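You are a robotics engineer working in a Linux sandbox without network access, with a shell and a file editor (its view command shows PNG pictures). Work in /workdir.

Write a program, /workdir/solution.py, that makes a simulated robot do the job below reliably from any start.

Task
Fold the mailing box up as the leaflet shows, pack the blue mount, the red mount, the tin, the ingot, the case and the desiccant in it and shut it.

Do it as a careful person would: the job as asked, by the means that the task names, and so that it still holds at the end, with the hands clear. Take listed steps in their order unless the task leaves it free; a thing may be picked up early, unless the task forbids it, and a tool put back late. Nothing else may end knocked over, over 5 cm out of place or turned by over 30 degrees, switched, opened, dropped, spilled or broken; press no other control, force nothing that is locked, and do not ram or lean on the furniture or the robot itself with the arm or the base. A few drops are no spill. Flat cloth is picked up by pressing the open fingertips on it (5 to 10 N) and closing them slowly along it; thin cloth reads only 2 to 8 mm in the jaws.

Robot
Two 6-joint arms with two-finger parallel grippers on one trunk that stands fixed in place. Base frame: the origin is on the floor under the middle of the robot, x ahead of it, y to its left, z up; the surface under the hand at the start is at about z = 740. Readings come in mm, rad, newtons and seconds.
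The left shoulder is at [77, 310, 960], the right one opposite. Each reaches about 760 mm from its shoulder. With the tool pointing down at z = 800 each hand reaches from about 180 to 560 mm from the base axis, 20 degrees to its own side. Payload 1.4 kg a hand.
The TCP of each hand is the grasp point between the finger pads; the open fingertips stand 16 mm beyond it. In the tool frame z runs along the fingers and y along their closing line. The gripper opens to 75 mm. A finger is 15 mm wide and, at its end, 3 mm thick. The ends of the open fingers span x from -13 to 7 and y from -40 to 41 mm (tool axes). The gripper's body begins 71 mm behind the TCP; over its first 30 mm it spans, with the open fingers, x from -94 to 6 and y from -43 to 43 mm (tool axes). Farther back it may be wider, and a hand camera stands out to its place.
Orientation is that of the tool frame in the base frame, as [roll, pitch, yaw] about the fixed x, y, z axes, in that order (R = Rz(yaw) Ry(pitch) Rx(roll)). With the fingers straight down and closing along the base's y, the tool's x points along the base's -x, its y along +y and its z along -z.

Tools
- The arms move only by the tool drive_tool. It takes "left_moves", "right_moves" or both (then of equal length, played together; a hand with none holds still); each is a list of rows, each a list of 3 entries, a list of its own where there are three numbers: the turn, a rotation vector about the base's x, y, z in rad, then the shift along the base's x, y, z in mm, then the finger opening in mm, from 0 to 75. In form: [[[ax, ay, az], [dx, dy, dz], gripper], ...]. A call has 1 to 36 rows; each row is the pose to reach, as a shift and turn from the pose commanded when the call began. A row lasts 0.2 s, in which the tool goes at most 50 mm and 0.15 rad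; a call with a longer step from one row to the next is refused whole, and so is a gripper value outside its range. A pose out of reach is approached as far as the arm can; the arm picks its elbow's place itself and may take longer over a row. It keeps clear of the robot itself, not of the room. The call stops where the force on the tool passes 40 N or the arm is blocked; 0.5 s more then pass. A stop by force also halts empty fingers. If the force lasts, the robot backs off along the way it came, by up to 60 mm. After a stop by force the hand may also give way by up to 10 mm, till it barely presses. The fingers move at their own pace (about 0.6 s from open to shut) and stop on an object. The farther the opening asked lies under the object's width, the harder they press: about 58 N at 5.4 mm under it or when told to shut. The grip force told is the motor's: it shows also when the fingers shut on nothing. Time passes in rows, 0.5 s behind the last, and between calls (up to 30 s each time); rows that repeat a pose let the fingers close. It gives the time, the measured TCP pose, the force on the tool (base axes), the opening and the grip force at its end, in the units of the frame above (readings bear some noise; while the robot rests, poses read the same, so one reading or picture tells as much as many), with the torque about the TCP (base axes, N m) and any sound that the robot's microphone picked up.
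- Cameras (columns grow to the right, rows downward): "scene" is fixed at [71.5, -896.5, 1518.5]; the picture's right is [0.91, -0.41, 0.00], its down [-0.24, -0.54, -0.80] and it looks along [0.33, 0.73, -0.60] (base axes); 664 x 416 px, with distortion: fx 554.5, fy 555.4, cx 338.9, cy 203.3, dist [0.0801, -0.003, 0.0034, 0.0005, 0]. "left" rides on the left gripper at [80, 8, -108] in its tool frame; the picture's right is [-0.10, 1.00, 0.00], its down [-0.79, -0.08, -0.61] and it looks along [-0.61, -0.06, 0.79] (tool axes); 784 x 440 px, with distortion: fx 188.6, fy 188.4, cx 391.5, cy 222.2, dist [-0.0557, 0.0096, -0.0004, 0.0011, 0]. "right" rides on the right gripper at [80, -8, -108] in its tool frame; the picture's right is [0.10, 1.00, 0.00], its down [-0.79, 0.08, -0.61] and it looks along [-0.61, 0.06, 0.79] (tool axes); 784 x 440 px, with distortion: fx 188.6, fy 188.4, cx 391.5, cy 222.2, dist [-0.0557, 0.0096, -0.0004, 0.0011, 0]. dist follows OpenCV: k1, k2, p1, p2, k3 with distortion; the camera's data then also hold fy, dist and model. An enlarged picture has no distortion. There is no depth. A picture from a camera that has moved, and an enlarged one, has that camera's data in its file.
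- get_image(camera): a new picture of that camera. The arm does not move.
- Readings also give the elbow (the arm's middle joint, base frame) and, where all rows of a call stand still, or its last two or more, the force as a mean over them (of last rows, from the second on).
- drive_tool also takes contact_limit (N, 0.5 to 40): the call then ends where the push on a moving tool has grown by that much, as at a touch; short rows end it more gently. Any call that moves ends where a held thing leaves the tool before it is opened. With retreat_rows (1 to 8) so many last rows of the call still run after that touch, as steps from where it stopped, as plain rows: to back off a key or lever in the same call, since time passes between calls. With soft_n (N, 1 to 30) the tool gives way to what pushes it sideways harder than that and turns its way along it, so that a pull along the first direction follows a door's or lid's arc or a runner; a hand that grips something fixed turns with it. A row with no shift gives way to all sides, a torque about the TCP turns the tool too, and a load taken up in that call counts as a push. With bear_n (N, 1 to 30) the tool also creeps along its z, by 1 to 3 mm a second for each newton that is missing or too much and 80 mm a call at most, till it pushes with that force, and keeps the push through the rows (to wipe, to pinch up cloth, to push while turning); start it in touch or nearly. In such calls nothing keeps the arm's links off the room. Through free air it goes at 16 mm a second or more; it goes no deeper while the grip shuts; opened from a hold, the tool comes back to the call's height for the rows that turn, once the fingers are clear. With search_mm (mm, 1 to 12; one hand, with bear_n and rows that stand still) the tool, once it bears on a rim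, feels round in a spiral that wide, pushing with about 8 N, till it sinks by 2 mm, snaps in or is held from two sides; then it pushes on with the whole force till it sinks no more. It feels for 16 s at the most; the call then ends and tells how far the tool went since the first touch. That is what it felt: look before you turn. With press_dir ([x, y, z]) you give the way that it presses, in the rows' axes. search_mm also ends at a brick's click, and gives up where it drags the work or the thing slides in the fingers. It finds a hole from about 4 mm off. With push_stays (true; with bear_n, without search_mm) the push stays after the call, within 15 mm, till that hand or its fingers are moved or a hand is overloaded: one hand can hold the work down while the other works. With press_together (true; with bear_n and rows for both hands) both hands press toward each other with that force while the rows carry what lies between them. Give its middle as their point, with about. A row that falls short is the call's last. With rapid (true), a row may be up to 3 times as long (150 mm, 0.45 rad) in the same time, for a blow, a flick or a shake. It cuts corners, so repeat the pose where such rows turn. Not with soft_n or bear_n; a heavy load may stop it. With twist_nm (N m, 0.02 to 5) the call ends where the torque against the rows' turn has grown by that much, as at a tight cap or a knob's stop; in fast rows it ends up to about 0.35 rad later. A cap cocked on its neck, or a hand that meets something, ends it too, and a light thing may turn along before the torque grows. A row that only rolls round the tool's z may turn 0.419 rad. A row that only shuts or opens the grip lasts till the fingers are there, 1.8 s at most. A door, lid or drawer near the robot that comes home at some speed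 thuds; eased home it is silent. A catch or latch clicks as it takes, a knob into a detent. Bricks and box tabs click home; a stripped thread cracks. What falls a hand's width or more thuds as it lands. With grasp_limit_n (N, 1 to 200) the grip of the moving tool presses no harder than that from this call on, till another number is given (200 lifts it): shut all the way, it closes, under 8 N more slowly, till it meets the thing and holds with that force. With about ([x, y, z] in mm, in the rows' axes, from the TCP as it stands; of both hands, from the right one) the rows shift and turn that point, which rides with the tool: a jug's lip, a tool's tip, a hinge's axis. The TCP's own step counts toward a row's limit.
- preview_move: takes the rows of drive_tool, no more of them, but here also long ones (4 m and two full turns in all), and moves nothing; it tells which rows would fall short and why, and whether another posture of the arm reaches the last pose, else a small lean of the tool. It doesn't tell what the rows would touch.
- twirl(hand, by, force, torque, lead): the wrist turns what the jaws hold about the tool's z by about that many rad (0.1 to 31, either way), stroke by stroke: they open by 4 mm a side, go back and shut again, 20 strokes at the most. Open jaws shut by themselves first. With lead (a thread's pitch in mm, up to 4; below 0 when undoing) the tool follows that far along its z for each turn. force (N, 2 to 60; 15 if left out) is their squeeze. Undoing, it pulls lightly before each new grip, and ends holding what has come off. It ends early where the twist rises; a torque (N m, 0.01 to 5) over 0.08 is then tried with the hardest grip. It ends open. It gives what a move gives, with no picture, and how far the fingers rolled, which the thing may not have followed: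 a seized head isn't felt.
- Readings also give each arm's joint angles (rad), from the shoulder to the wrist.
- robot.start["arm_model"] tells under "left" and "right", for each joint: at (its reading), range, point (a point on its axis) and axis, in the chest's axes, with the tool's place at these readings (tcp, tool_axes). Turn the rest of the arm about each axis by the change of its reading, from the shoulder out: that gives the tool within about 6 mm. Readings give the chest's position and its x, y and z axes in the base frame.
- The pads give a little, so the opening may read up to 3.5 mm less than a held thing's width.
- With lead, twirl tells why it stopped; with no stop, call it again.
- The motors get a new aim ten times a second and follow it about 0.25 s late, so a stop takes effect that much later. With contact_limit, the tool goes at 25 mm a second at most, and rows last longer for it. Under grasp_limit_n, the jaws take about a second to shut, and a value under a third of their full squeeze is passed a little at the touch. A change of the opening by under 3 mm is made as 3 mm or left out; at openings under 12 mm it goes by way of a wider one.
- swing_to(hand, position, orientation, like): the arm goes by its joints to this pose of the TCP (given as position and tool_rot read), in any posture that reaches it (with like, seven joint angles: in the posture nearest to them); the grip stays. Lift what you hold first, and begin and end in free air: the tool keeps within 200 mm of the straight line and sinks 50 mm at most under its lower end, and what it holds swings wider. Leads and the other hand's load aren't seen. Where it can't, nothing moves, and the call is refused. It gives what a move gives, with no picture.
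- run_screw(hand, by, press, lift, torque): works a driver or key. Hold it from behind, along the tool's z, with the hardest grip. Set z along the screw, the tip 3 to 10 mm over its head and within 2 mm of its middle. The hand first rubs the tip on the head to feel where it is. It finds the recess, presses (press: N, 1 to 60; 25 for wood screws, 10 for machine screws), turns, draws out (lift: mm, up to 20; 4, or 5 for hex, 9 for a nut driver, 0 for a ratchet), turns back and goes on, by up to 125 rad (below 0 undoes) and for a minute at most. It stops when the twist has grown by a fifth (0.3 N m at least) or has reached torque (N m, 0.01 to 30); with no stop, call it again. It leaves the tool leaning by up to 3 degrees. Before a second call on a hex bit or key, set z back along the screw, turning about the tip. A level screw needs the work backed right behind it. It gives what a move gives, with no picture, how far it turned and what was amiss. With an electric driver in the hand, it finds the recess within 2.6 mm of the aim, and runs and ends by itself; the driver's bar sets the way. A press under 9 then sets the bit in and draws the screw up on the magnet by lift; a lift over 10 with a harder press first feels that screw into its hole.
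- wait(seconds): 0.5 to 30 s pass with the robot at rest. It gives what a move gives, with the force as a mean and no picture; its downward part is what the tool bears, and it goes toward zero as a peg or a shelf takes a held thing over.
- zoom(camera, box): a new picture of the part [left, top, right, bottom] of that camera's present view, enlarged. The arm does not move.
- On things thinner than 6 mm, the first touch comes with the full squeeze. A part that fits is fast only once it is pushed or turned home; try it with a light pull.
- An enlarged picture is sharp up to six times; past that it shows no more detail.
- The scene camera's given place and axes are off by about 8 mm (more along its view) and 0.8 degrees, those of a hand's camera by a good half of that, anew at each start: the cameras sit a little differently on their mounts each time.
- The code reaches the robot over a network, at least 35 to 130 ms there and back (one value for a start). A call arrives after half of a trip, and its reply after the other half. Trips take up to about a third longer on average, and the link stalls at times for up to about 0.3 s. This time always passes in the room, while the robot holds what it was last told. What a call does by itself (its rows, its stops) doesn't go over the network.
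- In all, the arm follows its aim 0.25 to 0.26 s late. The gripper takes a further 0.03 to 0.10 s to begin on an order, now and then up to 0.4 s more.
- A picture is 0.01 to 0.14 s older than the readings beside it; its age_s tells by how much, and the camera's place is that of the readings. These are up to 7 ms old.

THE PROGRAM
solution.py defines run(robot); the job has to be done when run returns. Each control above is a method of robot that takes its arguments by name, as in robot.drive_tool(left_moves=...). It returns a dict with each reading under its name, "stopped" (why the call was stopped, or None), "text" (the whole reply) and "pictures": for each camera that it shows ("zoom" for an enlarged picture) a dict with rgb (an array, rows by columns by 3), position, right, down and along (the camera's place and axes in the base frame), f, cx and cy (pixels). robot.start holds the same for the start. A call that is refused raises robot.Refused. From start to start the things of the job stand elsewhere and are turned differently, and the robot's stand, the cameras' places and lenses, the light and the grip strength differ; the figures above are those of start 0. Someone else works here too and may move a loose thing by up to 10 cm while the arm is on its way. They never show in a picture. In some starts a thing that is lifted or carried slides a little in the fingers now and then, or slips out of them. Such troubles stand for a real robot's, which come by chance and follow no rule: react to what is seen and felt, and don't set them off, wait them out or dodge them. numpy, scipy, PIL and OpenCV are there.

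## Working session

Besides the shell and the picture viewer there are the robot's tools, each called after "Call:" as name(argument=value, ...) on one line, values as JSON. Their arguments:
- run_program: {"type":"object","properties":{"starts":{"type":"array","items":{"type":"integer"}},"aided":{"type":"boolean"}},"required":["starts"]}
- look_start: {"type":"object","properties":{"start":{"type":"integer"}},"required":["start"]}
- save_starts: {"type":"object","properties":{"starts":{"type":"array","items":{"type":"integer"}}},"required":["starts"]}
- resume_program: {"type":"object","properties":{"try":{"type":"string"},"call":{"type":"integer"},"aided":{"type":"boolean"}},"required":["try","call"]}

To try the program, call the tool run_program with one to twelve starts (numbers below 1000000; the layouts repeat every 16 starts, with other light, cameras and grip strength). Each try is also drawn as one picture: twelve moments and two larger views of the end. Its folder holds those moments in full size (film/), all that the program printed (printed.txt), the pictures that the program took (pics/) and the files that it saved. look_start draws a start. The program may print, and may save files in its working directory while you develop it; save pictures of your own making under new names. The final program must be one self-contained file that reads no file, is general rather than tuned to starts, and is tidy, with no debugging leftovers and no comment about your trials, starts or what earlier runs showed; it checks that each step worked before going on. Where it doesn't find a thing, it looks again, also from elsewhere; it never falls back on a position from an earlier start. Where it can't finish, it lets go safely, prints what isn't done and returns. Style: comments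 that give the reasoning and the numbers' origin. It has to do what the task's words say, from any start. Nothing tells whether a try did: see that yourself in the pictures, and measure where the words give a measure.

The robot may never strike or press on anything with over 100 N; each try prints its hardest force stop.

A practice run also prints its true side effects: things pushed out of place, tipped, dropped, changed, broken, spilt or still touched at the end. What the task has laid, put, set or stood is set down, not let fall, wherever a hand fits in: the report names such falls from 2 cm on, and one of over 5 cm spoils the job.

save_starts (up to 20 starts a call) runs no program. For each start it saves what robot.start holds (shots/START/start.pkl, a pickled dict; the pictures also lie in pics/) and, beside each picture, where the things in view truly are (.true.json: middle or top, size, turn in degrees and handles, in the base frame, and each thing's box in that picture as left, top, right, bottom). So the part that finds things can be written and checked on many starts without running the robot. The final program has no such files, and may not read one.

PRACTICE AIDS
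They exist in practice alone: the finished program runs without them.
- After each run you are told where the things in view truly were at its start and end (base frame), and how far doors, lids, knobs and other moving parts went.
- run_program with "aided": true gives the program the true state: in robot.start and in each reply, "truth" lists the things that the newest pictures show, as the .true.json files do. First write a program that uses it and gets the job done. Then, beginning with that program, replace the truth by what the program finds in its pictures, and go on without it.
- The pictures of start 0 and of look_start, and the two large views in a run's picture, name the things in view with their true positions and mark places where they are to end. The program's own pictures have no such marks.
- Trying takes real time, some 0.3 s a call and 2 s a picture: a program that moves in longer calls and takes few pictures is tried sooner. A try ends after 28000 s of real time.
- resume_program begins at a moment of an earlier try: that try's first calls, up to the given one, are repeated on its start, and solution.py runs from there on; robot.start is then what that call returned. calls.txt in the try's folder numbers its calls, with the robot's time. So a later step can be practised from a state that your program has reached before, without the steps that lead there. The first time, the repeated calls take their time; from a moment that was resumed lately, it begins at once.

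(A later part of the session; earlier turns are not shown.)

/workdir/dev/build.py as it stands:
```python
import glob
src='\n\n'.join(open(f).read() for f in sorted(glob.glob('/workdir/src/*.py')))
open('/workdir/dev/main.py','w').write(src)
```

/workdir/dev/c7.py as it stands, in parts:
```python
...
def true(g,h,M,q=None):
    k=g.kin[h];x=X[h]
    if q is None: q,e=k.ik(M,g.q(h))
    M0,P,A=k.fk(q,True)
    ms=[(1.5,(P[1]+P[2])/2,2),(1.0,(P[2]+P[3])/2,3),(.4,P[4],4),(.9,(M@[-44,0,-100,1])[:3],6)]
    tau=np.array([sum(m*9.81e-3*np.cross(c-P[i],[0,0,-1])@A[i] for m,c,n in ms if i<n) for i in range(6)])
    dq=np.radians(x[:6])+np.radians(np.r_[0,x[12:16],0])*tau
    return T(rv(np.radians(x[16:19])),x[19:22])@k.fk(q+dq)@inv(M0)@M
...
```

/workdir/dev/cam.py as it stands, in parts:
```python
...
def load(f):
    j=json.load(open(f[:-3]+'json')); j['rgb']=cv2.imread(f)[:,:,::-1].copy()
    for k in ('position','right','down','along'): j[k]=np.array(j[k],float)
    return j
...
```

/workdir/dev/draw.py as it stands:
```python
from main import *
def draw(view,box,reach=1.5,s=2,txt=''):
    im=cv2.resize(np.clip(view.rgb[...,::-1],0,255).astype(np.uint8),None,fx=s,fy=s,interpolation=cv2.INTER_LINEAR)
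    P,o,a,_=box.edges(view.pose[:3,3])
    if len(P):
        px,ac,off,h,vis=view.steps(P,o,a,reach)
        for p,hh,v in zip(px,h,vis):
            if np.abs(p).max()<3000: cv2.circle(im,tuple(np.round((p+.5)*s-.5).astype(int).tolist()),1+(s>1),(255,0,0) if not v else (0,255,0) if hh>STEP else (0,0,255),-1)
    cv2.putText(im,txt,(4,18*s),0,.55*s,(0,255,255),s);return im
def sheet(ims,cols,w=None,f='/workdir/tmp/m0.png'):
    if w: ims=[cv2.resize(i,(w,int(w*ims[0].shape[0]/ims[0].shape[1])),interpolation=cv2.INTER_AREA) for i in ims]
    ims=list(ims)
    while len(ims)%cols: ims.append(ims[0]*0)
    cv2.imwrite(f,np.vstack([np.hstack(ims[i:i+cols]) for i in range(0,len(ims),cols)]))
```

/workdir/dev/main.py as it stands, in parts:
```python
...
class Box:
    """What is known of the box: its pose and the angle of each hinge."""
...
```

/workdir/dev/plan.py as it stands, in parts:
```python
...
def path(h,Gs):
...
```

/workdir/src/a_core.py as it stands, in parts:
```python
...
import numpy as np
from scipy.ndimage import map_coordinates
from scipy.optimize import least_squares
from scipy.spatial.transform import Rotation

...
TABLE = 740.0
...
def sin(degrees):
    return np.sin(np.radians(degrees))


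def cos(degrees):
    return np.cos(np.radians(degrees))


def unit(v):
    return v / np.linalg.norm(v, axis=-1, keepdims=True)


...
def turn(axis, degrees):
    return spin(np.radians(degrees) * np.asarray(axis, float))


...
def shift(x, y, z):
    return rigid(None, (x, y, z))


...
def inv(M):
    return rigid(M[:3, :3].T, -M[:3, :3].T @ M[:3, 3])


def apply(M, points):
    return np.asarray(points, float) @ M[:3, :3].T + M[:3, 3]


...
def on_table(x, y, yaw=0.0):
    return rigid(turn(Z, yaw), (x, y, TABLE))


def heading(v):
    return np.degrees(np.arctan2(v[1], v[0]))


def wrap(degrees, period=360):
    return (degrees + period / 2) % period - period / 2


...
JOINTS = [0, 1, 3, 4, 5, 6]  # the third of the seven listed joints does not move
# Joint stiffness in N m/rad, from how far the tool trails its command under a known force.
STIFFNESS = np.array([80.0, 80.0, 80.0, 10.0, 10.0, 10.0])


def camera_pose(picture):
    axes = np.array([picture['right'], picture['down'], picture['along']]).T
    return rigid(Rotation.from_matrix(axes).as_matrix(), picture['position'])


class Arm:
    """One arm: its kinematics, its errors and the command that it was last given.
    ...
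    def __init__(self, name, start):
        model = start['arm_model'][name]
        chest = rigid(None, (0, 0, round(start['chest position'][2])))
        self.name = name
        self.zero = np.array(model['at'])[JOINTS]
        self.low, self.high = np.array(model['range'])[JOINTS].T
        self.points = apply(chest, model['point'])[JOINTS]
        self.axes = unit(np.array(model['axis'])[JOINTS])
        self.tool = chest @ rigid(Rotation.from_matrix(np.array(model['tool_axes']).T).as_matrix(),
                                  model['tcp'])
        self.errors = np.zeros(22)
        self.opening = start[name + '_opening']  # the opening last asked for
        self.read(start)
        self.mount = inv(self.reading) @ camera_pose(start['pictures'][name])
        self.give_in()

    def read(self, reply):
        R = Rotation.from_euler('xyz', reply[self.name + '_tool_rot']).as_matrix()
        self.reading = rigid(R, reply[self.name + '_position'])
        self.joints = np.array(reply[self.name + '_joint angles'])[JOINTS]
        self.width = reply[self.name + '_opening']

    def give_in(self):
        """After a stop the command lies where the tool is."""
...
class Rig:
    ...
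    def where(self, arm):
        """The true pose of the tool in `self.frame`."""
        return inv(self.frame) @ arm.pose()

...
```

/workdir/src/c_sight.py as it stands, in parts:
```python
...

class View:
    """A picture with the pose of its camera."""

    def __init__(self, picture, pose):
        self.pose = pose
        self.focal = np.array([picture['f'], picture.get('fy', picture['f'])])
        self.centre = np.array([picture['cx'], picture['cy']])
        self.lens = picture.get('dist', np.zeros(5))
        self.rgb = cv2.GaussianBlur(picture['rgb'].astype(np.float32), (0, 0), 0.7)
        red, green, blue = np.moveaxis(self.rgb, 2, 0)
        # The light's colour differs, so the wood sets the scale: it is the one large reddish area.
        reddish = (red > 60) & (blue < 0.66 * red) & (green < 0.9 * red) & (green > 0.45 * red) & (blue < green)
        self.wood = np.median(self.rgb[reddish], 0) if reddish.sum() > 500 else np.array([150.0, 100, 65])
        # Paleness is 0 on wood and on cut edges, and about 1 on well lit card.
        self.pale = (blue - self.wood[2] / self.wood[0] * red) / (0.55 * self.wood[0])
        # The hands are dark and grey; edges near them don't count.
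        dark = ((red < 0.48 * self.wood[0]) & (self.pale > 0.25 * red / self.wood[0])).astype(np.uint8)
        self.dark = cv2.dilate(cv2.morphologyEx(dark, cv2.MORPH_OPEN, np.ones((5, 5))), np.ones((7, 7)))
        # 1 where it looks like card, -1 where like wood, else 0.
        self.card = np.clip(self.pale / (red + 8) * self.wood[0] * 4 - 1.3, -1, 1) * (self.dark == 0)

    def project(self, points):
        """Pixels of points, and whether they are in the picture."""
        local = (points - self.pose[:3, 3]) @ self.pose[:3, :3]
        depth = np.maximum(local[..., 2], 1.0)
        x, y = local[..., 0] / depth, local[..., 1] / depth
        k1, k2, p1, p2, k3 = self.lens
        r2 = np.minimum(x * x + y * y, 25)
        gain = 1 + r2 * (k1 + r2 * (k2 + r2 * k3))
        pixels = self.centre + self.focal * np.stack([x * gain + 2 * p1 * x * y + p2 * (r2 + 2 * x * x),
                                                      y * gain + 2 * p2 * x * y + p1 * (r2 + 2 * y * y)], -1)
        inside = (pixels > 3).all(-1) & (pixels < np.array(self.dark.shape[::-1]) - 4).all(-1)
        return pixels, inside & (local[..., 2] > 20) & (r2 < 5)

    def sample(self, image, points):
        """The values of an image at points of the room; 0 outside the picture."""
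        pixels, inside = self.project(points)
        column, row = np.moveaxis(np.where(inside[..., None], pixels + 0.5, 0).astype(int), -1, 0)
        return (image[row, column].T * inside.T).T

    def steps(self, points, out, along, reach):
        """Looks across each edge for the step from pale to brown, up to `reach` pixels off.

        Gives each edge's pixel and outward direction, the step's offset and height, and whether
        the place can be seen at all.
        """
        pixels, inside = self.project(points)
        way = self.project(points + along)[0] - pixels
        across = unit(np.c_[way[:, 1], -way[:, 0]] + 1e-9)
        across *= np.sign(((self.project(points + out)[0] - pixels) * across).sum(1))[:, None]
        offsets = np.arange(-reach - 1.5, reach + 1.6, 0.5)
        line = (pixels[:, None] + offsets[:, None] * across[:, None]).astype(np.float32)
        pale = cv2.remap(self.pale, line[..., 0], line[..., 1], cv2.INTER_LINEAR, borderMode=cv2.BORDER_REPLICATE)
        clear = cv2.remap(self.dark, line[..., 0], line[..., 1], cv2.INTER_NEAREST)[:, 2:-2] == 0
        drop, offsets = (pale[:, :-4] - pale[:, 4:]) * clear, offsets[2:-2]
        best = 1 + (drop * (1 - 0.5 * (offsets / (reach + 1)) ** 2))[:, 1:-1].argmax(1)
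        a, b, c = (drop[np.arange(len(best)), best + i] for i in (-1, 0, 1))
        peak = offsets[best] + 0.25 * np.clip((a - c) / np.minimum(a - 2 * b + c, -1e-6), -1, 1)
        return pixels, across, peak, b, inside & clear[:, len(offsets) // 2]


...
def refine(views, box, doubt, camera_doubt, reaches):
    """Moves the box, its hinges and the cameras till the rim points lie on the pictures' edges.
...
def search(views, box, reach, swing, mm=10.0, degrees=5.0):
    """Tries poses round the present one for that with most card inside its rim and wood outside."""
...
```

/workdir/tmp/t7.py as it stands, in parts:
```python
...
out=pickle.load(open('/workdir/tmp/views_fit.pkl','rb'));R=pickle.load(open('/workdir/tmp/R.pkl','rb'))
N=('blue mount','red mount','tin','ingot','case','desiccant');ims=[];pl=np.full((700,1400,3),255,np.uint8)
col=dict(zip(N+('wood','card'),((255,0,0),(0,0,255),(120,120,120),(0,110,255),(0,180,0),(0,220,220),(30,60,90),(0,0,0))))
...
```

View /workdir/tmp/m0.png

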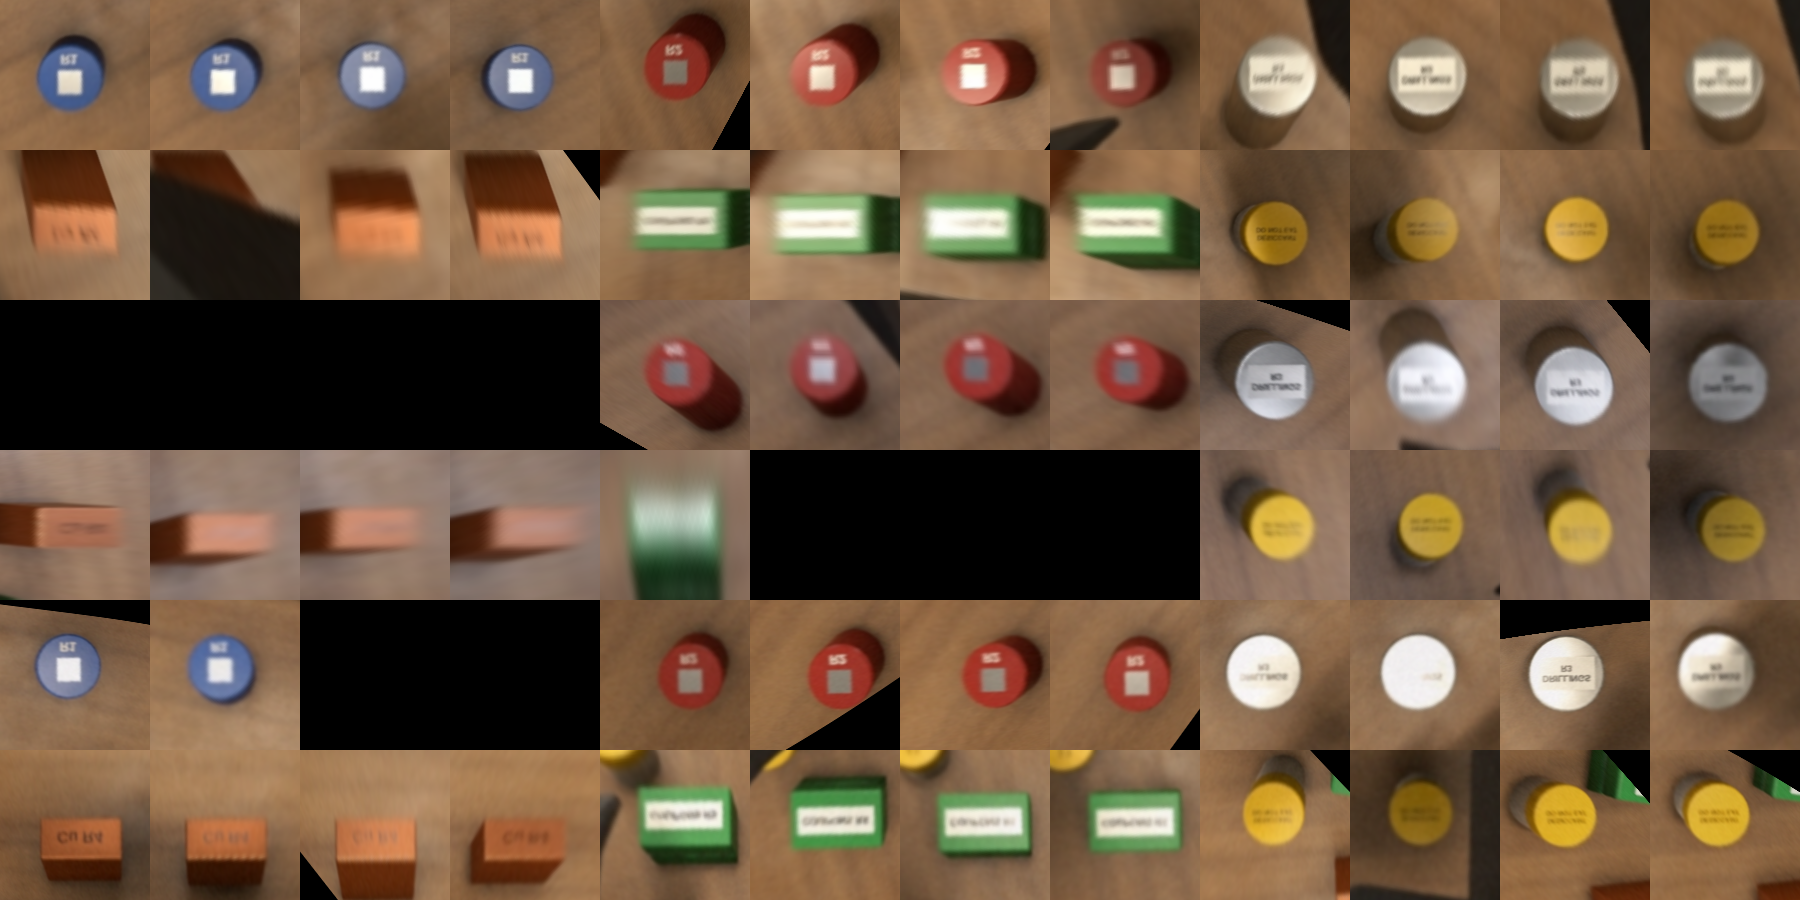

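View /workdir/tmp/m1.png

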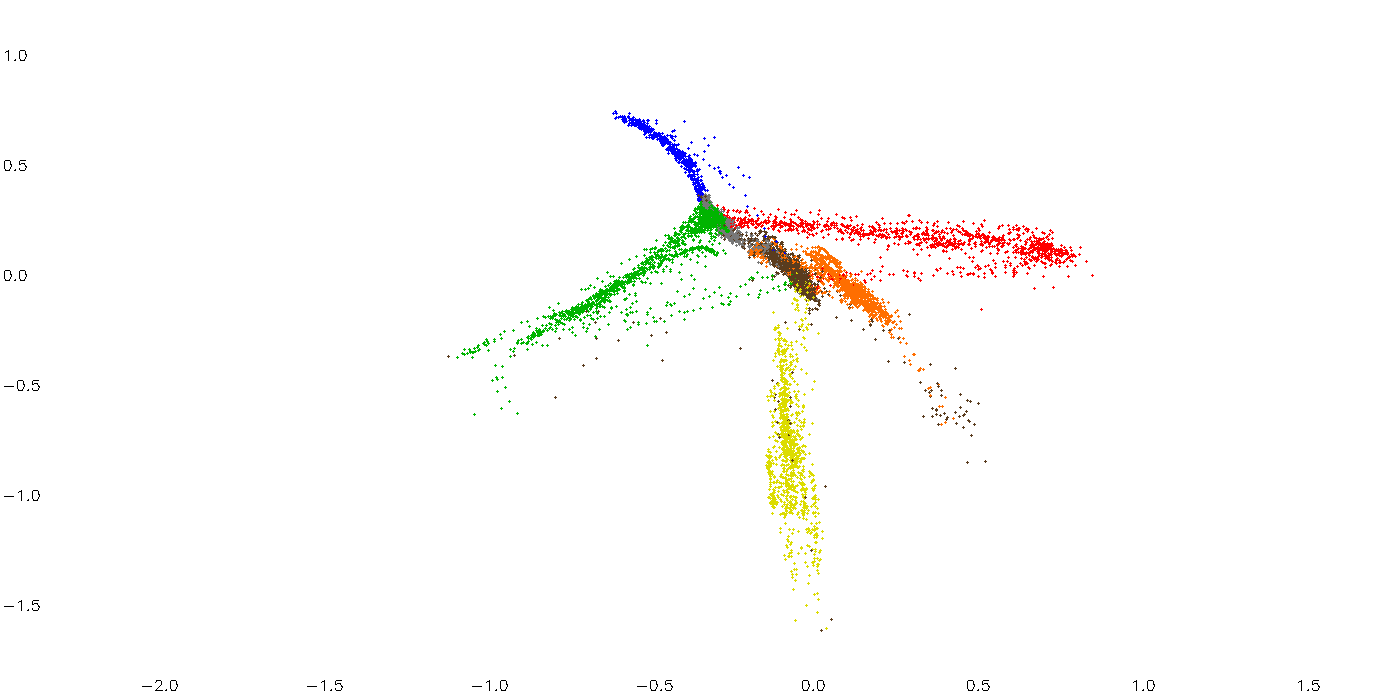

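```bash
cd /workdir && python3 - <<'E'
s=open('src/a_core.py').read()
s=s.replace('''STIFFNESS = np.array([80.0, 80.0, 80.0, 10.0, 10.0, 10.0])
''','''STIFFNESS = np.array([80.0, 80.0, 80.0, 10.0, 10.0, 10.0])
# Mean and spread of `Arm.errors` on this make of arm, measured with the hand cameras.
USUAL_ERRORS = np.r_[np.zeros(6), 0.04, 0.07, 0.45, 0.75, 0, -1.2, np.zeros(10)]
ERROR_SPREAD = np.r_[0.7, 1, 1, 2, 2, 2, 0.05, 0.08, 0.15, 0.25, 0.3, 0.5, 0.1, [5] * 3, [0.4] * 3, [5] * 3]
PLAY = np.radians(0.12)  # the first joint trails its reading by this much
''')
s=s.replace('''        self.errors = np.zeros(22)
''','''        self.errors = USUAL_ERRORS.copy()
        self.joints = self.zero
''')
s=s.replace('''        self.joints = np.array(reply[self.name + '_joint angles'])[JOINTS]
''','''        joints = np.array(reply[self.name + '_joint angles'])[JOINTS]
        joints[0] = np.clip(self.joints[0], joints[0] - PLAY, joints[0] + PLAY)
        self.joints = joints
''')
s=s.replace("from scipy.ndimage import map_coordinates\nfrom scipy.optimize import least_squares\n","")
open('src/a_core.py','w').write(s)
s=open('src/c_sight.py').read()
s=s.replace('''    def steps(self''','''    def plan(self, points):
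        """The colours at a grid of points of the room, and where they can be seen."""
        pixels, inside = self.project(points)
        pixels = pixels.astype(np.float32)
        clear = cv2.remap(self.dark, pixels, None, cv2.INTER_NEAREST) == 0
        return cv2.remap(self.rgb, pixels, None, cv2.INTER_LINEAR), inside & clear

    def steps(self''')
open('src/c_sight.py','w').write(s)
E
cat > src/d_things.py <<'E'
# ---------------------------------------------------------------- the things on the table

def ramp(value, zero, one):
    return np.clip((value - zero) / (one - zero), 0, 1)


def likeness(view, rgb, colour):
    """How much pixels look like a colour, from 0 to 1.

    Colours are taken relative to the wood, which frees them of the light's. Glare and labels
    only draw a colour toward grey, so its hue round the grey point is what tells it.
    """
    red, green, blue = np.moveaxis(np.log((rgb + 6) / (view.wood + 6)), -1, 0)
    a, b = red - green, blue - green
    hue, strength = np.degrees(np.arctan2(b - 0.28, a + 0.32)), np.hypot(a + 0.32, b - 0.28)
    if colour == 'silver':
        return ramp(strength, 0.2, 0.12) * ramp(green, -0.2, 0.1)
    if colour == 'wood':
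        return ramp(np.abs(a + 0.7 * b + 0.05), 0.14, 0.09) * ramp(strength, 0.14, 0.2) * ramp(b, -0.4, -0.3)
    if colour == 'copper':  # nearly the wood's hue, but redder
        return ramp(a + 0.7 * b, -0.01, 0.05) * ramp(hue, -17, -23) * ramp(strength, 0.25, 0.35)
    middle, width, least = {'blue': (115, 45, 0.1), 'green': (222, 32, 0.15), 'yellow': (283, 18, 0.55),
                            'red': (353, 14, 0.25)}[colour]
    return ramp(np.abs(wrap(hue - middle)), width, 0.7 * width) * ramp(strength, least, least + 0.12)


def grid(xs, ys, z):
    return np.stack(np.meshgrid(xs, ys, [z], indexing='ij'), -1)[:, :, 0]


CELL = 3.0  # of the table's map, which covers what the hands can reach
MAP_X, MAP_Y = np.arange(100, 820, CELL), np.arange(-600, 620, CELL)


def chart(views, colour, height):
    """A map of a colour at a height over the table, and where any view shows it."""
    points = grid(MAP_X, MAP_Y, TABLE + height)
    total = weights = 1e-9
    for view in views:
        rgb, seen = view.plan(points)
        steep = unit(view.pose[:3, 3] - points)[..., 2]
        weight = seen * ramp(steep, 0.35, 0.9)  # flat views mix tops and sides
        total, weights = total + weight * likeness(view, rgb, colour), weights + weight
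    return np.where(weights > 0.05, total / weights, 0), weights > 0.05


def disc(radius):
    return cv2.getStructuringElement(cv2.MORPH_ELLIPSE, (2 * int(radius / CELL) + 1,) * 2)


class Item:
    """One of the things to pack. Its pose lies on its underside, x along its length."""

    def __init__(self, name, colour, size, slot):
        self.name, self.colour, self.slot = name, colour, slot
        self.length, self.width, self.height = size
        self.round = self.length == self.width
        self.pose = None
        self.packed = False

    def outline(self):
        """Points round the top and their outward directions."""
        if self.round:
            out = np.array([[cos(a), sin(a)] for a in range(0, 360, 10)])
            return out * self.length / 2, out
        half, spots = np.array([self.length, self.width]) / 2, np.linspace(-0.85, 0.85, 9)
        out = np.repeat([[1, 0], [0, 1], [-1, 0], [0, -1]], 9, axis=0)
        return (out + out[:, ::-1] * np.tile(spots, 4)[:, None]) * half, out

    def distance(self, points, pose=None):
        """How far points of the room are from the item."""
        local = apply(inv(self.pose if pose is None else pose), points)
        if self.round:
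            side = np.hypot(local[..., 0], local[..., 1]) - self.length / 2
        else:
            side = np.maximum(np.abs(local[..., 0]) - self.length / 2, np.abs(local[..., 1]) - self.width / 2)
        return np.maximum(side, local[..., 2] - self.height)

    def spots(self, views, allowed):
        """The three likeliest places on the map: patches of its colour with none of it round them."""
        image, seen = chart(views, self.colour, self.height)
        radius = (self.length + self.width) / 4

        def share(size):
            return [cv2.filter2D(layer.astype(np.float32), -1, disc(size)) for layer in (image, seen)]

        (inside, inside_seen), near, far = share(radius), share(radius + 7), share(radius + 19)
        score = (inside / np.maximum(inside_seen, 0.6 * disc(radius).sum())
                 - (far[0] - near[0]) / (far[1] - near[1] + 10)) * allowed
        for _ in range(3):
            i, j = np.unravel_index(score.argmax(), score.shape)
            if score[i, j] < 0.15:
                return
            yield MAP_X[i], MAP_Y[j]
            score[max(i - 12, 0):i + 13, max(j - 12, 0):j + 13] = 0

    def match(self, views, x, y, floor=0.0):
        """The pose near x, y at which the outline of the top lies best on edges, and how well."""
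        span, tries = np.arange(-50.0, 51), np.array(list(itertools.product(range(-12, 13), repeat=2)))
        yaws = [0] if self.round else np.arange(0, 180, 4)
        points, out = self.outline()
        score, count = np.zeros((2, len(yaws), len(tries)))
        for view in views:
            rgb, seen = view.plan(grid(x + span, y + span, TABLE + floor + self.height))
            if seen[25:-25, 25:-25].mean() < 0.6:
                continue
            colour, own = np.sqrt(rgb / view.wood), likeness(view, rgb, self.colour)
            for k, yaw in enumerate(yaws):
                inner, outer = (tuple(np.moveaxis(np.rint((points + d * out) @ turn(Z, yaw)[:2, :2].T)
                                                  .astype(int) + tries[:, None] + 50, -1, 0)) for d in (-2.5, 2.5))
                contrast = np.tanh(np.linalg.norm(colour[inner] - colour[outer], axis=-1) / 0.2)
                valid = seen[inner] & seen[outer]
                score[k] += (valid * contrast * (0.5 + 0.5 * own[inner])).sum(1)
                count[k] += valid.sum(1)
        score /= np.maximum(count, max(0.8 * count.max(), 30))
        k, j = np.unravel_index(score.argmax(), score.shape)
        return shift(0, 0, floor) @ on_table(*(tries[j] + [x, y]), yaws[k]), score[k, j]

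    def find(self, views, allowed):
        """Takes the pose from the views, if they show the item."""
        for x, y in self.spots(views, allowed):
            pose, quality = self.match(views, x, y)
            if quality > 0.5:
                self.pose = pose
                return True
        return False


def make_items():
    """In the order of packing: colour, size, and the slot's u, v and turn in the box."""
    return [Item('blue mount', 'blue', (40, 40, 18), (52, 44, 0)),
            Item('red mount', 'red', (40, 40, 18), (0, 44, 0)),
            Item('tin', 'silver', (48, 48, 20), (-52, 42, 0)),
            Item('ingot', 'copper', (50, 28, 17), (52, -26, 90)),
            Item('case', 'green', (56, 36, 19), (3, -24, 90)),
            Item('desiccant', 'yellow', (38, 38, 22), (-50, -28, 0))]
E
python3 dev/build.py; cat > tmp/t8.py <<'E'
import sys;sys.path.insert(0,'/workdir/dev')
from draw import *
import pickle,json,time
np.set_printoptions(precision=1,suppress=True,linewidth=200)
ims=[];Q={}
for k in range(16):
    S=pickle.load(open(f'/workdir/shots/{k}/start.pkl','rb'));T={}
    for c in ('scene','left','right'):
        for t in json.load(open(f'/workdir/shots/{k}/pics/000_{c}.true.json'))['things']: T[t['name']]=t
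    o=[]
    p=S['pictures']['right'];v=View(p,camera_pose(p));t=T['mailing box'];B=on_table(*t['centre'][:2],t['yaw']);b=Box(B.copy());search([v],b,48,10,8,2.5);refine([v],b,np.full(17,.01),(3,15),(24,18,12,8,5,3,2,2));v.pose=B@inv(b.pose)@v.pose
    im=np.zeros((len(MAP_X),len(MAP_Y),3))
    for c,col in (('wood',(40,60,90)),('blue',(255,0,0)),('red',(0,0,255)),('green',(0,255,0)),('yellow',(0,255,255)),('silver',(200,200,200)),('copper',(255,0,255))): im+=chart([v],c,19)[0][...,None]*col
    ims.append(np.ascontiguousarray(im.clip(0,255).astype(np.uint8)[::-1,260::-1]))
    for it in make_items():
        t0=time.time();sp=list(it.spots([v],MAP_Y<80));m=[it.match([v],*s) for s in sp];t=T[it.name]
        o.append(' '.join(f"{np.hypot(*(P[:2,3]-t['centre'][:2])):.0f}{'' if it.round else '(%.0f)'%wrap(heading(P[:3,0])-t['yaw'],180)}:{q:.2f}" for P,q in m))
    print(k,' | '.join(o),round(time.time()-t0,2))
sheet(ims,6)
E
python3 tmp/t8.py
```

```text
0 4:0.74 | 4:0.80 | 5:0.98 135:0.40 81:0.43 | 10(-32):0.58 214(28):0.10 215(36):0.18 | 5(1):0.68 | 4:0.93 0.04
1 6:0.92 | 9:0.63 | 6:0.90 146:0.42 271:0.33 | 18(4):0.68 17(40):0.43 116(-8):0.28 | 9(-1):0.72 | 8:0.95 0.04
2 3:0.91 | 3:0.77 | 4:1.00 191:0.37 247:0.49 | 8(2):0.75 143(-30):0.09 223(-38):0.20 | 6(-1):0.74 | 2:0.87 0.04
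3 4:0.41 | 2:0.73 | 2:0.81 427:0.63 111:0.43 | 5(2):0.50 26(26):0.73 310(54):0.48 | 3(-5):0.68 |  0.04
4 3:0.60 | 3:0.88 | 3:0.77 80:0.47 233:0.34 | 4(-1):0.84 386(-17):0.36 483(-33):0.19 | 4(4):0.71 | 4:0.83 0.04
5 6:0.46 | 7:0.59 | 317:0.80 313:0.50 448:0.44 | 4(-2):0.52 76(50):0.54 26(-14):0.65 | 7(1):0.75 | 5:0.67 0.04
6 2:0.91 | 4:0.74 | 4:1.00 348:0.42 173:0.35 | 2(2):0.72 262(18):0.33 446(58):0.25 | 4(2):0.58 | 4:0.93 0.04
7 2:0.94 | 1:0.61 | 1:0.56 191:0.47 316:0.38 | 1(-2):0.73 216(-50):0.51 138(62):0.24 | 3(-7):0.62 | 3:0.93 0.04
8 5:0.85 | 4:0.73 | 6:0.73 210:0.47 381:0.32 | 10(21):0.63 292(-75):0.24 204(-87):0.36 | 5(-5):0.67 | 6:0.71 0.04
9 5:0.50 | 3:0.68 | 5:1.00 457:0.42 326:0.39 | 5(1):0.76 217(9):0.28 183(-87):0.09 | 5(-2):0.70 | 4:0.92 0.04
10 21:0.00 | 8:0.77 | 6:0.96 197:0.36 194:0.47 | 7(-2):0.90 343(-14):0.23 357(-22):0.14 | 11(0):0.72 | 5:0.84 0.04
11 7:0.95 | 7:0.74 | 8:0.76 221:0.47 243:0.51 | 7(-1):0.69 23(-29):0.46 91(63):0.53 | 7(-1):0.58 | 8:0.95 0.04
12 6:0.61 | 2:0.86 | 4:0.76 269:0.39 306:0.50 | 9(2):0.77 11(6):0.43 127(74):0.12 |  | 2:0.95 0.04
13 6:0.53 | 5:0.73 | 4:0.85 138:0.41 130:0.42 | 10(2):0.71 300(-2):0.25 16(46):0.43 | 7(-1):0.69 | 3:0.60 0.04
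14 16:0.00 | 20:0.00 | 3:0.93 313:0.42 336:0.55 | 1(-2):0.55 19(-6):0.59 257(-90):0.32 | 4(-3):0.46 | 3:0.95 0.04
15  | 4:0.72 | 1:0.88 264:0.23 356:0.32 | 4(0):0.90 371(-60):0.18 343(-60):0.22 |  | 4:0.94 0.04
```

View /workdir/tmp/m0.png

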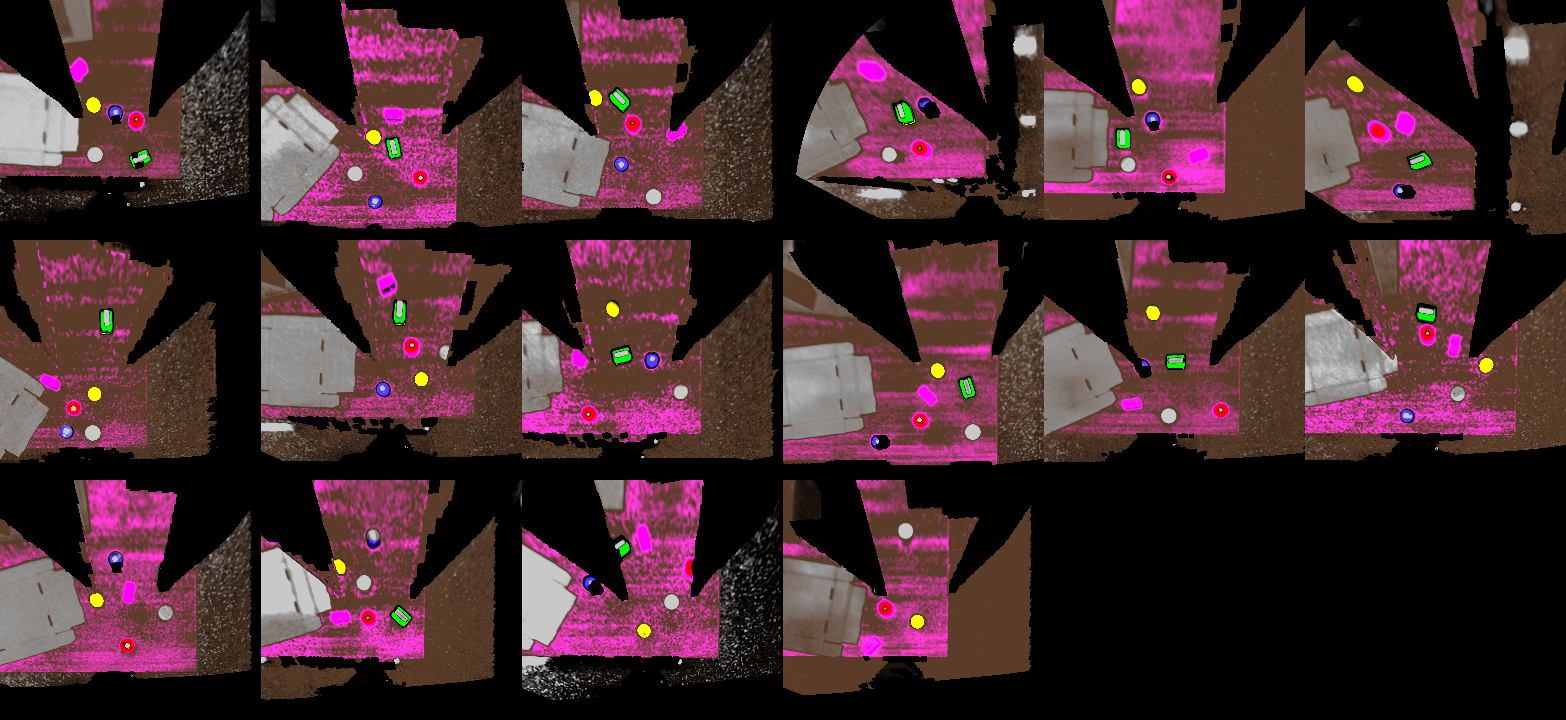

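```bash
cd /workdir && python3 - <<'E'
s=open('src/c_sight.py').read()
a=s.index("        red, green, blue = np.moveaxis(self.rgb, 2, 0)");b=s.index("        # Paleness")
s=s[:a]+'''        red, green, blue = np.moveaxis(self.rgb, 2, 0)
        # The light's colour differs, so the wood sets the scale: of what is seen of the table's
        # middle, it is the part with the least blue.
        colours = self.sample(self.rgb, grid(np.arange(340, 560, 5), np.arange(-270, 520, 5), TABLE))
        colours = colours[colours[..., 0] > 45]
        self.wood = np.array([150.0, 100, 65])
        if len(colours) > 200:
            blueness = colours[:, 2] / colours[:, 0]
            self.wood = np.median(colours[blueness < 1.22 * np.percentile(blueness, 12)], 0)
'''+s[b:]
s=s.replace("""        dark = ((red < 0.48 * self.wood[0]) & (self.pale > 0.25 * red / self.wood[0])).astype(np.uint8)
""","""        dark = ((self.rgb.max(2) < 0.48 * self.wood[0]) & (self.pale > 0.25 * red / self.wood[0])
                & (np.maximum(green, blue) < 1.4 * red + 6)).astype(np.uint8)
""")
s=s.replace("""        self.dark = cv2.dilate""","""        self.dark = cv2.dilate""").replace("np.array(self.dark.shape[::-1])","np.array(self.rgb.shape[1::-1])")
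s=s.replace('''class View:''','''def grid(xs, ys, z):
    return np.stack(np.meshgrid(xs, ys, [z], indexing='ij'), -1)[:, :, 0]


class View:''')
open('src/c_sight.py','w').write(s)
s=open('src/d_things.py').read()
s=s.replace('''def grid(xs, ys, z):
    return np.stack(np.meshgrid(xs, ys, [z], indexing='ij'), -1)[:, :, 0]


''','')
open('src/d_things.py','w').write(s)
E
python3 dev/build.py; cat > tmp/t9.py <<'E'
import sys;sys.path.insert(0,'/workdir/dev')
from draw import *
import pickle,json,time
np.set_printoptions(precision=2,suppress=True,linewidth=200)
pl=np.full((900,1600,3),255,np.uint8)
for k in range(16):
    S=pickle.load(open(f'/workdir/shots/{k}/start.pkl','rb'));T={}
    for c in ('scene','left','right'):
        for t in json.load(open(f'/workdir/shots/{k}/pics/000_{c}.true.json'))['things']: T[t['name']]=t
    p=S['pictures']['right'];v=View(p,camera_pose(p));t=T['mailing box'];B=on_table(*t['centre'][:2],t['yaw']);b=Box(B.copy());search([v],b,48,10,8,2.5);refine([v],b,np.full(17,.01),(3,15),(24,18,12,8,5,3,2,2));v.pose=B@inv(b.pose)@v.pose
    def ab(P):
        rgb,s=v.plan(P);c=np.log((rgb[s]+6)/(v.wood+6));return np.c_[c[:,0]-c[:,1],c[:,2]-c[:,1]]
    it=make_items()[3];M,_=it.match([v],*T['ingot']['centre'][:2])
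    sets=[(ab(grid(np.arange(340,650,12),np.arange(-270,0,12),740)),(30,60,90)),(ab(apply(B,grid(np.arange(-80,80,12),np.arange(-150,80,12),3))),(0,0,0)),(ab(apply(M,grid(np.arange(-20,20,3),np.arange(-10,10,3),17))),(0,110,255)),(ab(grid(np.arange(300,500,12),np.arange(-700,-600,12),740)),(255,100,0))]
    o=np.array([k%4*400+230,k//4*225+100])
    for A,c in sets:
        for q in A:
            if abs(q).max()<.5: cv2.circle(pl,tuple((o+q*[400,-220]).astype(int).tolist()),1,c,-1)
    cv2.drawMarker(pl,tuple(o.tolist()),(0,200,0))
    print(k,v.wood,*[np.median(A,0) if len(A) else None for A,c in sets])
cv2.imwrite('/workdir/tmp/m0.png',pl)
E
python3 tmp/t9.py
```

```text
0 [131.16 105.15  83.36] [-0.02  0.  ] [-0.22  0.2 ] [ 0.3  -0.26] [-0.39  0.34]
1 [151.93 114.87  79.36] [ 0.01 -0.  ] [-0.2   0.23] [ 0.26 -0.19] [-0.15  0.24]
2 [139.6  106.    80.16] [-0.02  0.01] [-0.22  0.2 ] [ 0.26 -0.2 ] [-0.39  0.34]
3 [170.7  123.69  85.98] [ 0.01 -0.01] [-0.2  0.2] [ 0.3 -0.2] [-0.15  0.22]
4 [163.55 128.73  90.54] [-0.    0.01] [-0.19  0.22] [ 0.27 -0.21] [-0.14  0.23]
5 [134.14 101.61  78.02] [ 0.   -0.01] [-0.22  0.2 ] [ 0.36 -0.31] [-0.17  0.23]
6 [147.65 103.89  71.17] [-0.02  0.01] [-0.23  0.22] [ 0.24 -0.2 ] [-0.39  0.36]
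7 [146.37 109.36  76.47] [-0.02  0.02] [-0.21  0.2 ] [ 0.14 -0.08] [-0.16  0.21]
8 [161.27 123.25  88.63] [-0.    0.01] [-0.2   0.23] [ 0.23 -0.13] [-0.35  0.37]
9 [158.48 116.43  82.83] [ 0. -0.] [-0.22  0.22] [ 0.24 -0.19] [-0.17  0.24]
10 [141.41 110.85  83.37] [-0.   -0.01] [-0.19  0.18] [ 0.23 -0.22] [-0.34  0.3 ]
11 [170.2  131.1   97.16] [-0. -0.] [-0.2   0.21] [ 0.22 -0.18] [-0.14  0.21]
12 [146.56 110.15  85.26] [0. 0.] [-0.19  0.19] [ 0.27 -0.2 ] [-0.36  0.32]
13 [170.63 128.53  88.74] [-0.01  0.02] [-0.25  0.24] [ 0.26 -0.22] [-0.37  0.35]
14 [131.76 105.37  86.87] [0. 0.] [-0.2  0.2] [ 0.2  -0.09] [-0.37  0.34]
15 [146.61 110.78  78.81] [-0.01  0.01] [-0.22  0.21] [ 0.17 -0.16] [-0.37  0.34]
```

View /workdir/tmp/m0.png

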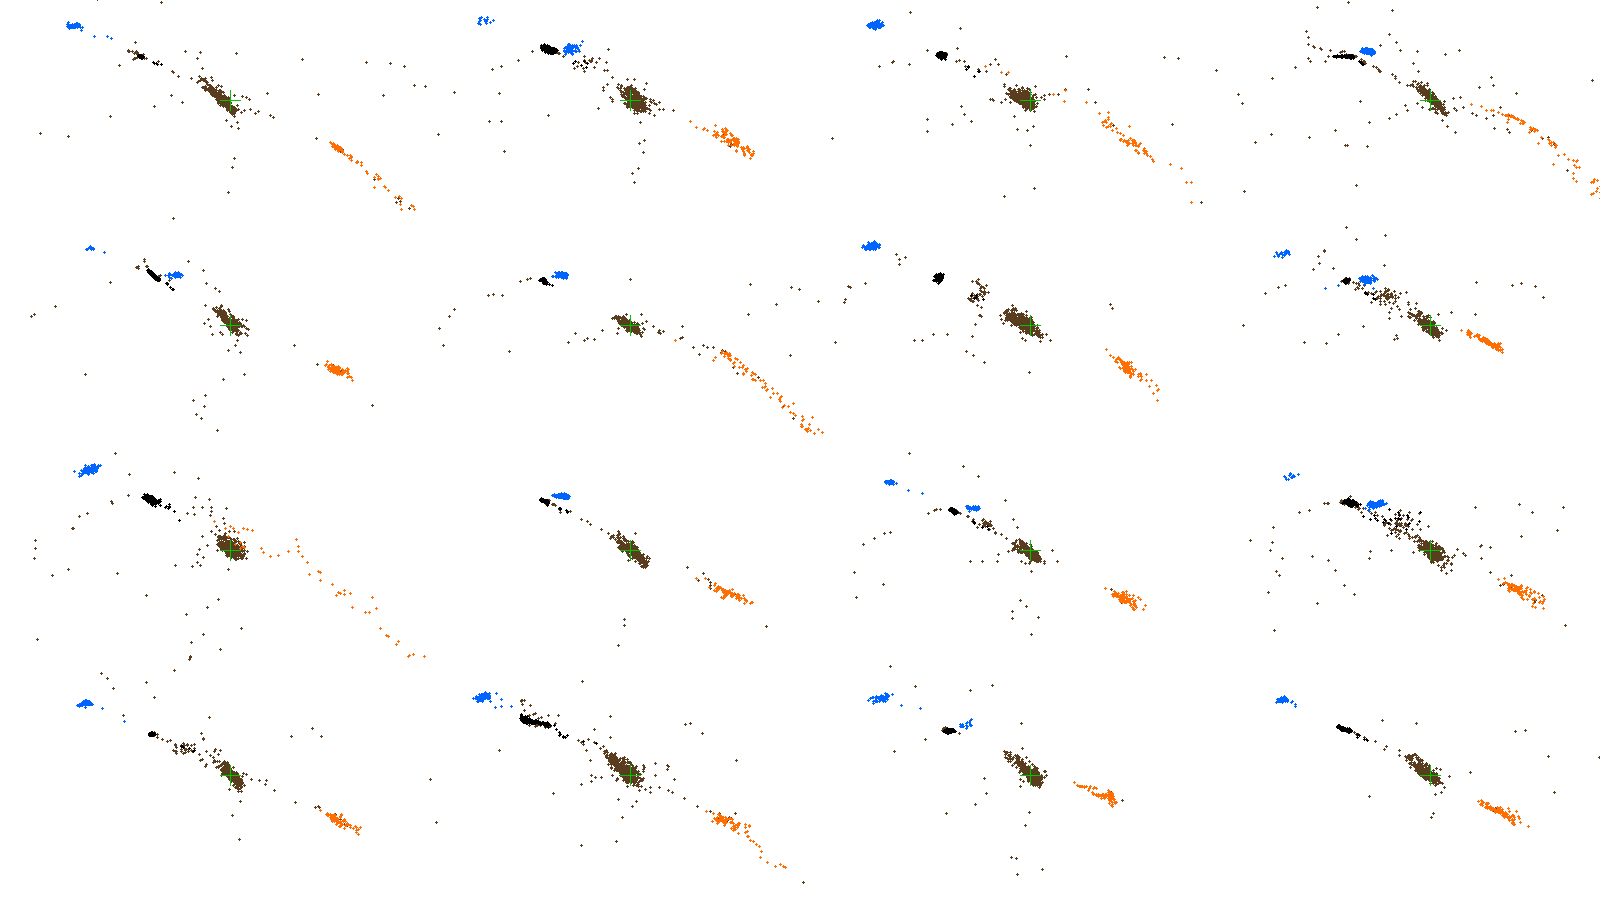

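```bash
cd /workdir && python3 - <<'E'
s=open('src/d_things.py').read()
a=s.index("    hue, strength =");b=s.index("CELL =")
s=s[:a]+'''    hue, strength = np.degrees(np.arctan2(b - 0.23, a + 0.23)), np.hypot(a + 0.23, b - 0.23)
    if colour == 'wood':
        return ramp(np.hypot(a, b), 0.19, 0.12)
    if colour == 'silver':
        return ramp(strength, 0.19, 0.11) * ramp(green, -0.2, 0.1)
    if colour == 'copper':  # nearly the wood's hue, but redder
        return ramp(a, 0.05, 0.12) * ramp(np.abs(hue + 37), 20, 15)
    middle, width, least = {'blue': (115, 45, 0.12), 'green': (222, 32, 0.15), 'yellow': (283, 18, 0.45),
                            'red': (354, 15, 0.2)}[colour]
    return ramp(np.abs(wrap(hue - middle)), width, 0.7 * width) * ramp(strength, least, least + 0.12)


'''+s[b:]
open('src/d_things.py','w').write(s)
s=open('src/c_sight.py').read()
s=s.replace("* 4 - 1.3, -1, 1)","* 5 - 1.2, -1, 1)").replace("(0.55 * self.wood[0])","(0.45 * self.wood[0])").replace("self.pale > 0.25 * red","self.pale > 0.3 * red").replace("self.wood[0] * 5 - 1.2","self.wood[0] * 4 - 1.2").replace("np.array([150.0, 100, 65])","np.array([150.0, 113, 82])")
open('src/c_sight.py','w').write(s)
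E
python3 dev/build.py; python3 tmp/t8.py; python3 tmp/t2.py | head -6 | cut -c1-200
```

```text
0 4:0.89 | 4:0.80 | 5:1.00 357:0.40 125:0.68 | 15(-4):0.61 246(12):0.48 | 5(1):0.79 | 4:0.93 0.04
1 6:0.95 | 8:0.62 | 5:0.99 91:0.64 145:0.51 | 17(4):0.67 246(72):0.09 318(16):0.12 | 9(-1):0.75 | 8:0.94 0.04
2 4:0.91 | 3:0.77 | 4:1.00 557:0.00 219:0.53 | 7(-2):0.77 23(-74):0.48 143(-74):0.50 | 7(-1):0.79 | 3:0.82 0.03
3 3:0.82 | 2:0.73 | 1:0.98 426:0.67 111:0.60 | 26(26):0.72 5(2):0.51 295(-46):0.60 | 5(3):0.68 |  0.03
4 2:0.85 | 3:0.79 | 3:0.99 491:0.42 137:0.65 | 4(-1):0.84 | 3(4):0.77 | 4:0.83 0.03
5 5:0.89 | 7:0.61 | 316:0.86 361:0.55 441:0.39 | 21(-2):0.69 75(62):0.57 88(-90):0.28 | 7(1):0.82 | 4:0.68 0.03
6 3:0.98 78:0.55 495:0.31 | 4:0.77 | 4:0.96 216:0.67 173:0.49 | 6(-2):0.75 | 11(-6):0.56 12(14):0.42 | 4:0.93 0.03
7 3:0.94 | 1:0.62 | 18:0.00 374:0.67 314:0.49 | 17(-2):0.76 215(30):0.56 | 7(1):0.58 9(9):0.45 | 3:0.92 0.03
8 5:0.86 | 4:0.73 | 6:0.97 380:0.49 210:0.46 | 11(1):0.53 | 5(-5):0.74 | 6:0.71 0.03
9 4:0.96 | 4:0.68 | 5:1.00 517:0.00 507:0.00 | 5(1):0.75 376(41):0.11 407(-43):0.05 | 5(-2):0.74 | 4:0.91 0.03
10 7:0.81 | 8:0.77 | 6:1.00 192:0.67 196:0.49 | 7(-2):0.91 | 12(0):0.81 | 5:0.85 0.03
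11 7:0.95 | 6:0.74 | 8:0.99 376:0.43 220:0.58 | 7(-1):0.69 87(7):0.60 29(-9):0.41 | 8(-1):0.71 | 8:0.95 0.03
12 4:0.83 | 3:0.84 | 4:0.98 366:0.36 416:0.28 | 1(2):0.77 26(-2):0.41 |  | 2:0.94 0.03
13 7:0.68 432:0.00 452:0.07 | 4:0.75 | 4:0.97 195:0.63 139:0.49 | 10(2):0.72 83(-78):0.43 | 12(-1):0.76 | 3:0.63 0.03
14 2:0.86 | 20:0.00 | 3:0.98 342:0.35 336:0.62 | 18(-2):0.57 5(-2):0.39 200(-14):0.00 | 2(-7):0.59 | 3:0.95 0.04
15  | 5:0.74 | 2:0.95 357:0.52 416:0.68 | 3(0):0.91 |  | 4:0.94 0.03
7 323/333 277/279 282/284 298/300 272/289 246/284 209/214 235/237 244/245 299/302 293/296 251/252 215/218 275/278 244/257 272/275 257/258 245/248 288/298 227/228 263/264 270/272 288/292 307/312 211/21
0.1454811841249466 [0.11 0.09 0.06 0.62 0.75 0.41]
14 322/329 288/291 262/270 272/279 252/254 204/214 210/218 230/232 236/239 277/281 261/266 199/200 268/269 292/296 296/299 251/254 263/264 243/245 255/259 267/270 239/239 255/256 302/307 280/283 274/2
0.12245001643896103 [0.12 0.09 0.08 0.71 0.81 0.52]
1 245/252 227/228 240/255 229/240 226/235 163/166 133/134 147/147 158/159 193/193 216/217 241/243 136/136 170/173 180/180 195/195 162/163 228/229 202/203 140/140 218/218 189/191 150/151 226/228 105/10
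0.16515906900167465 [0.16 0.17 0.11 1.   1.11 0.85]
```

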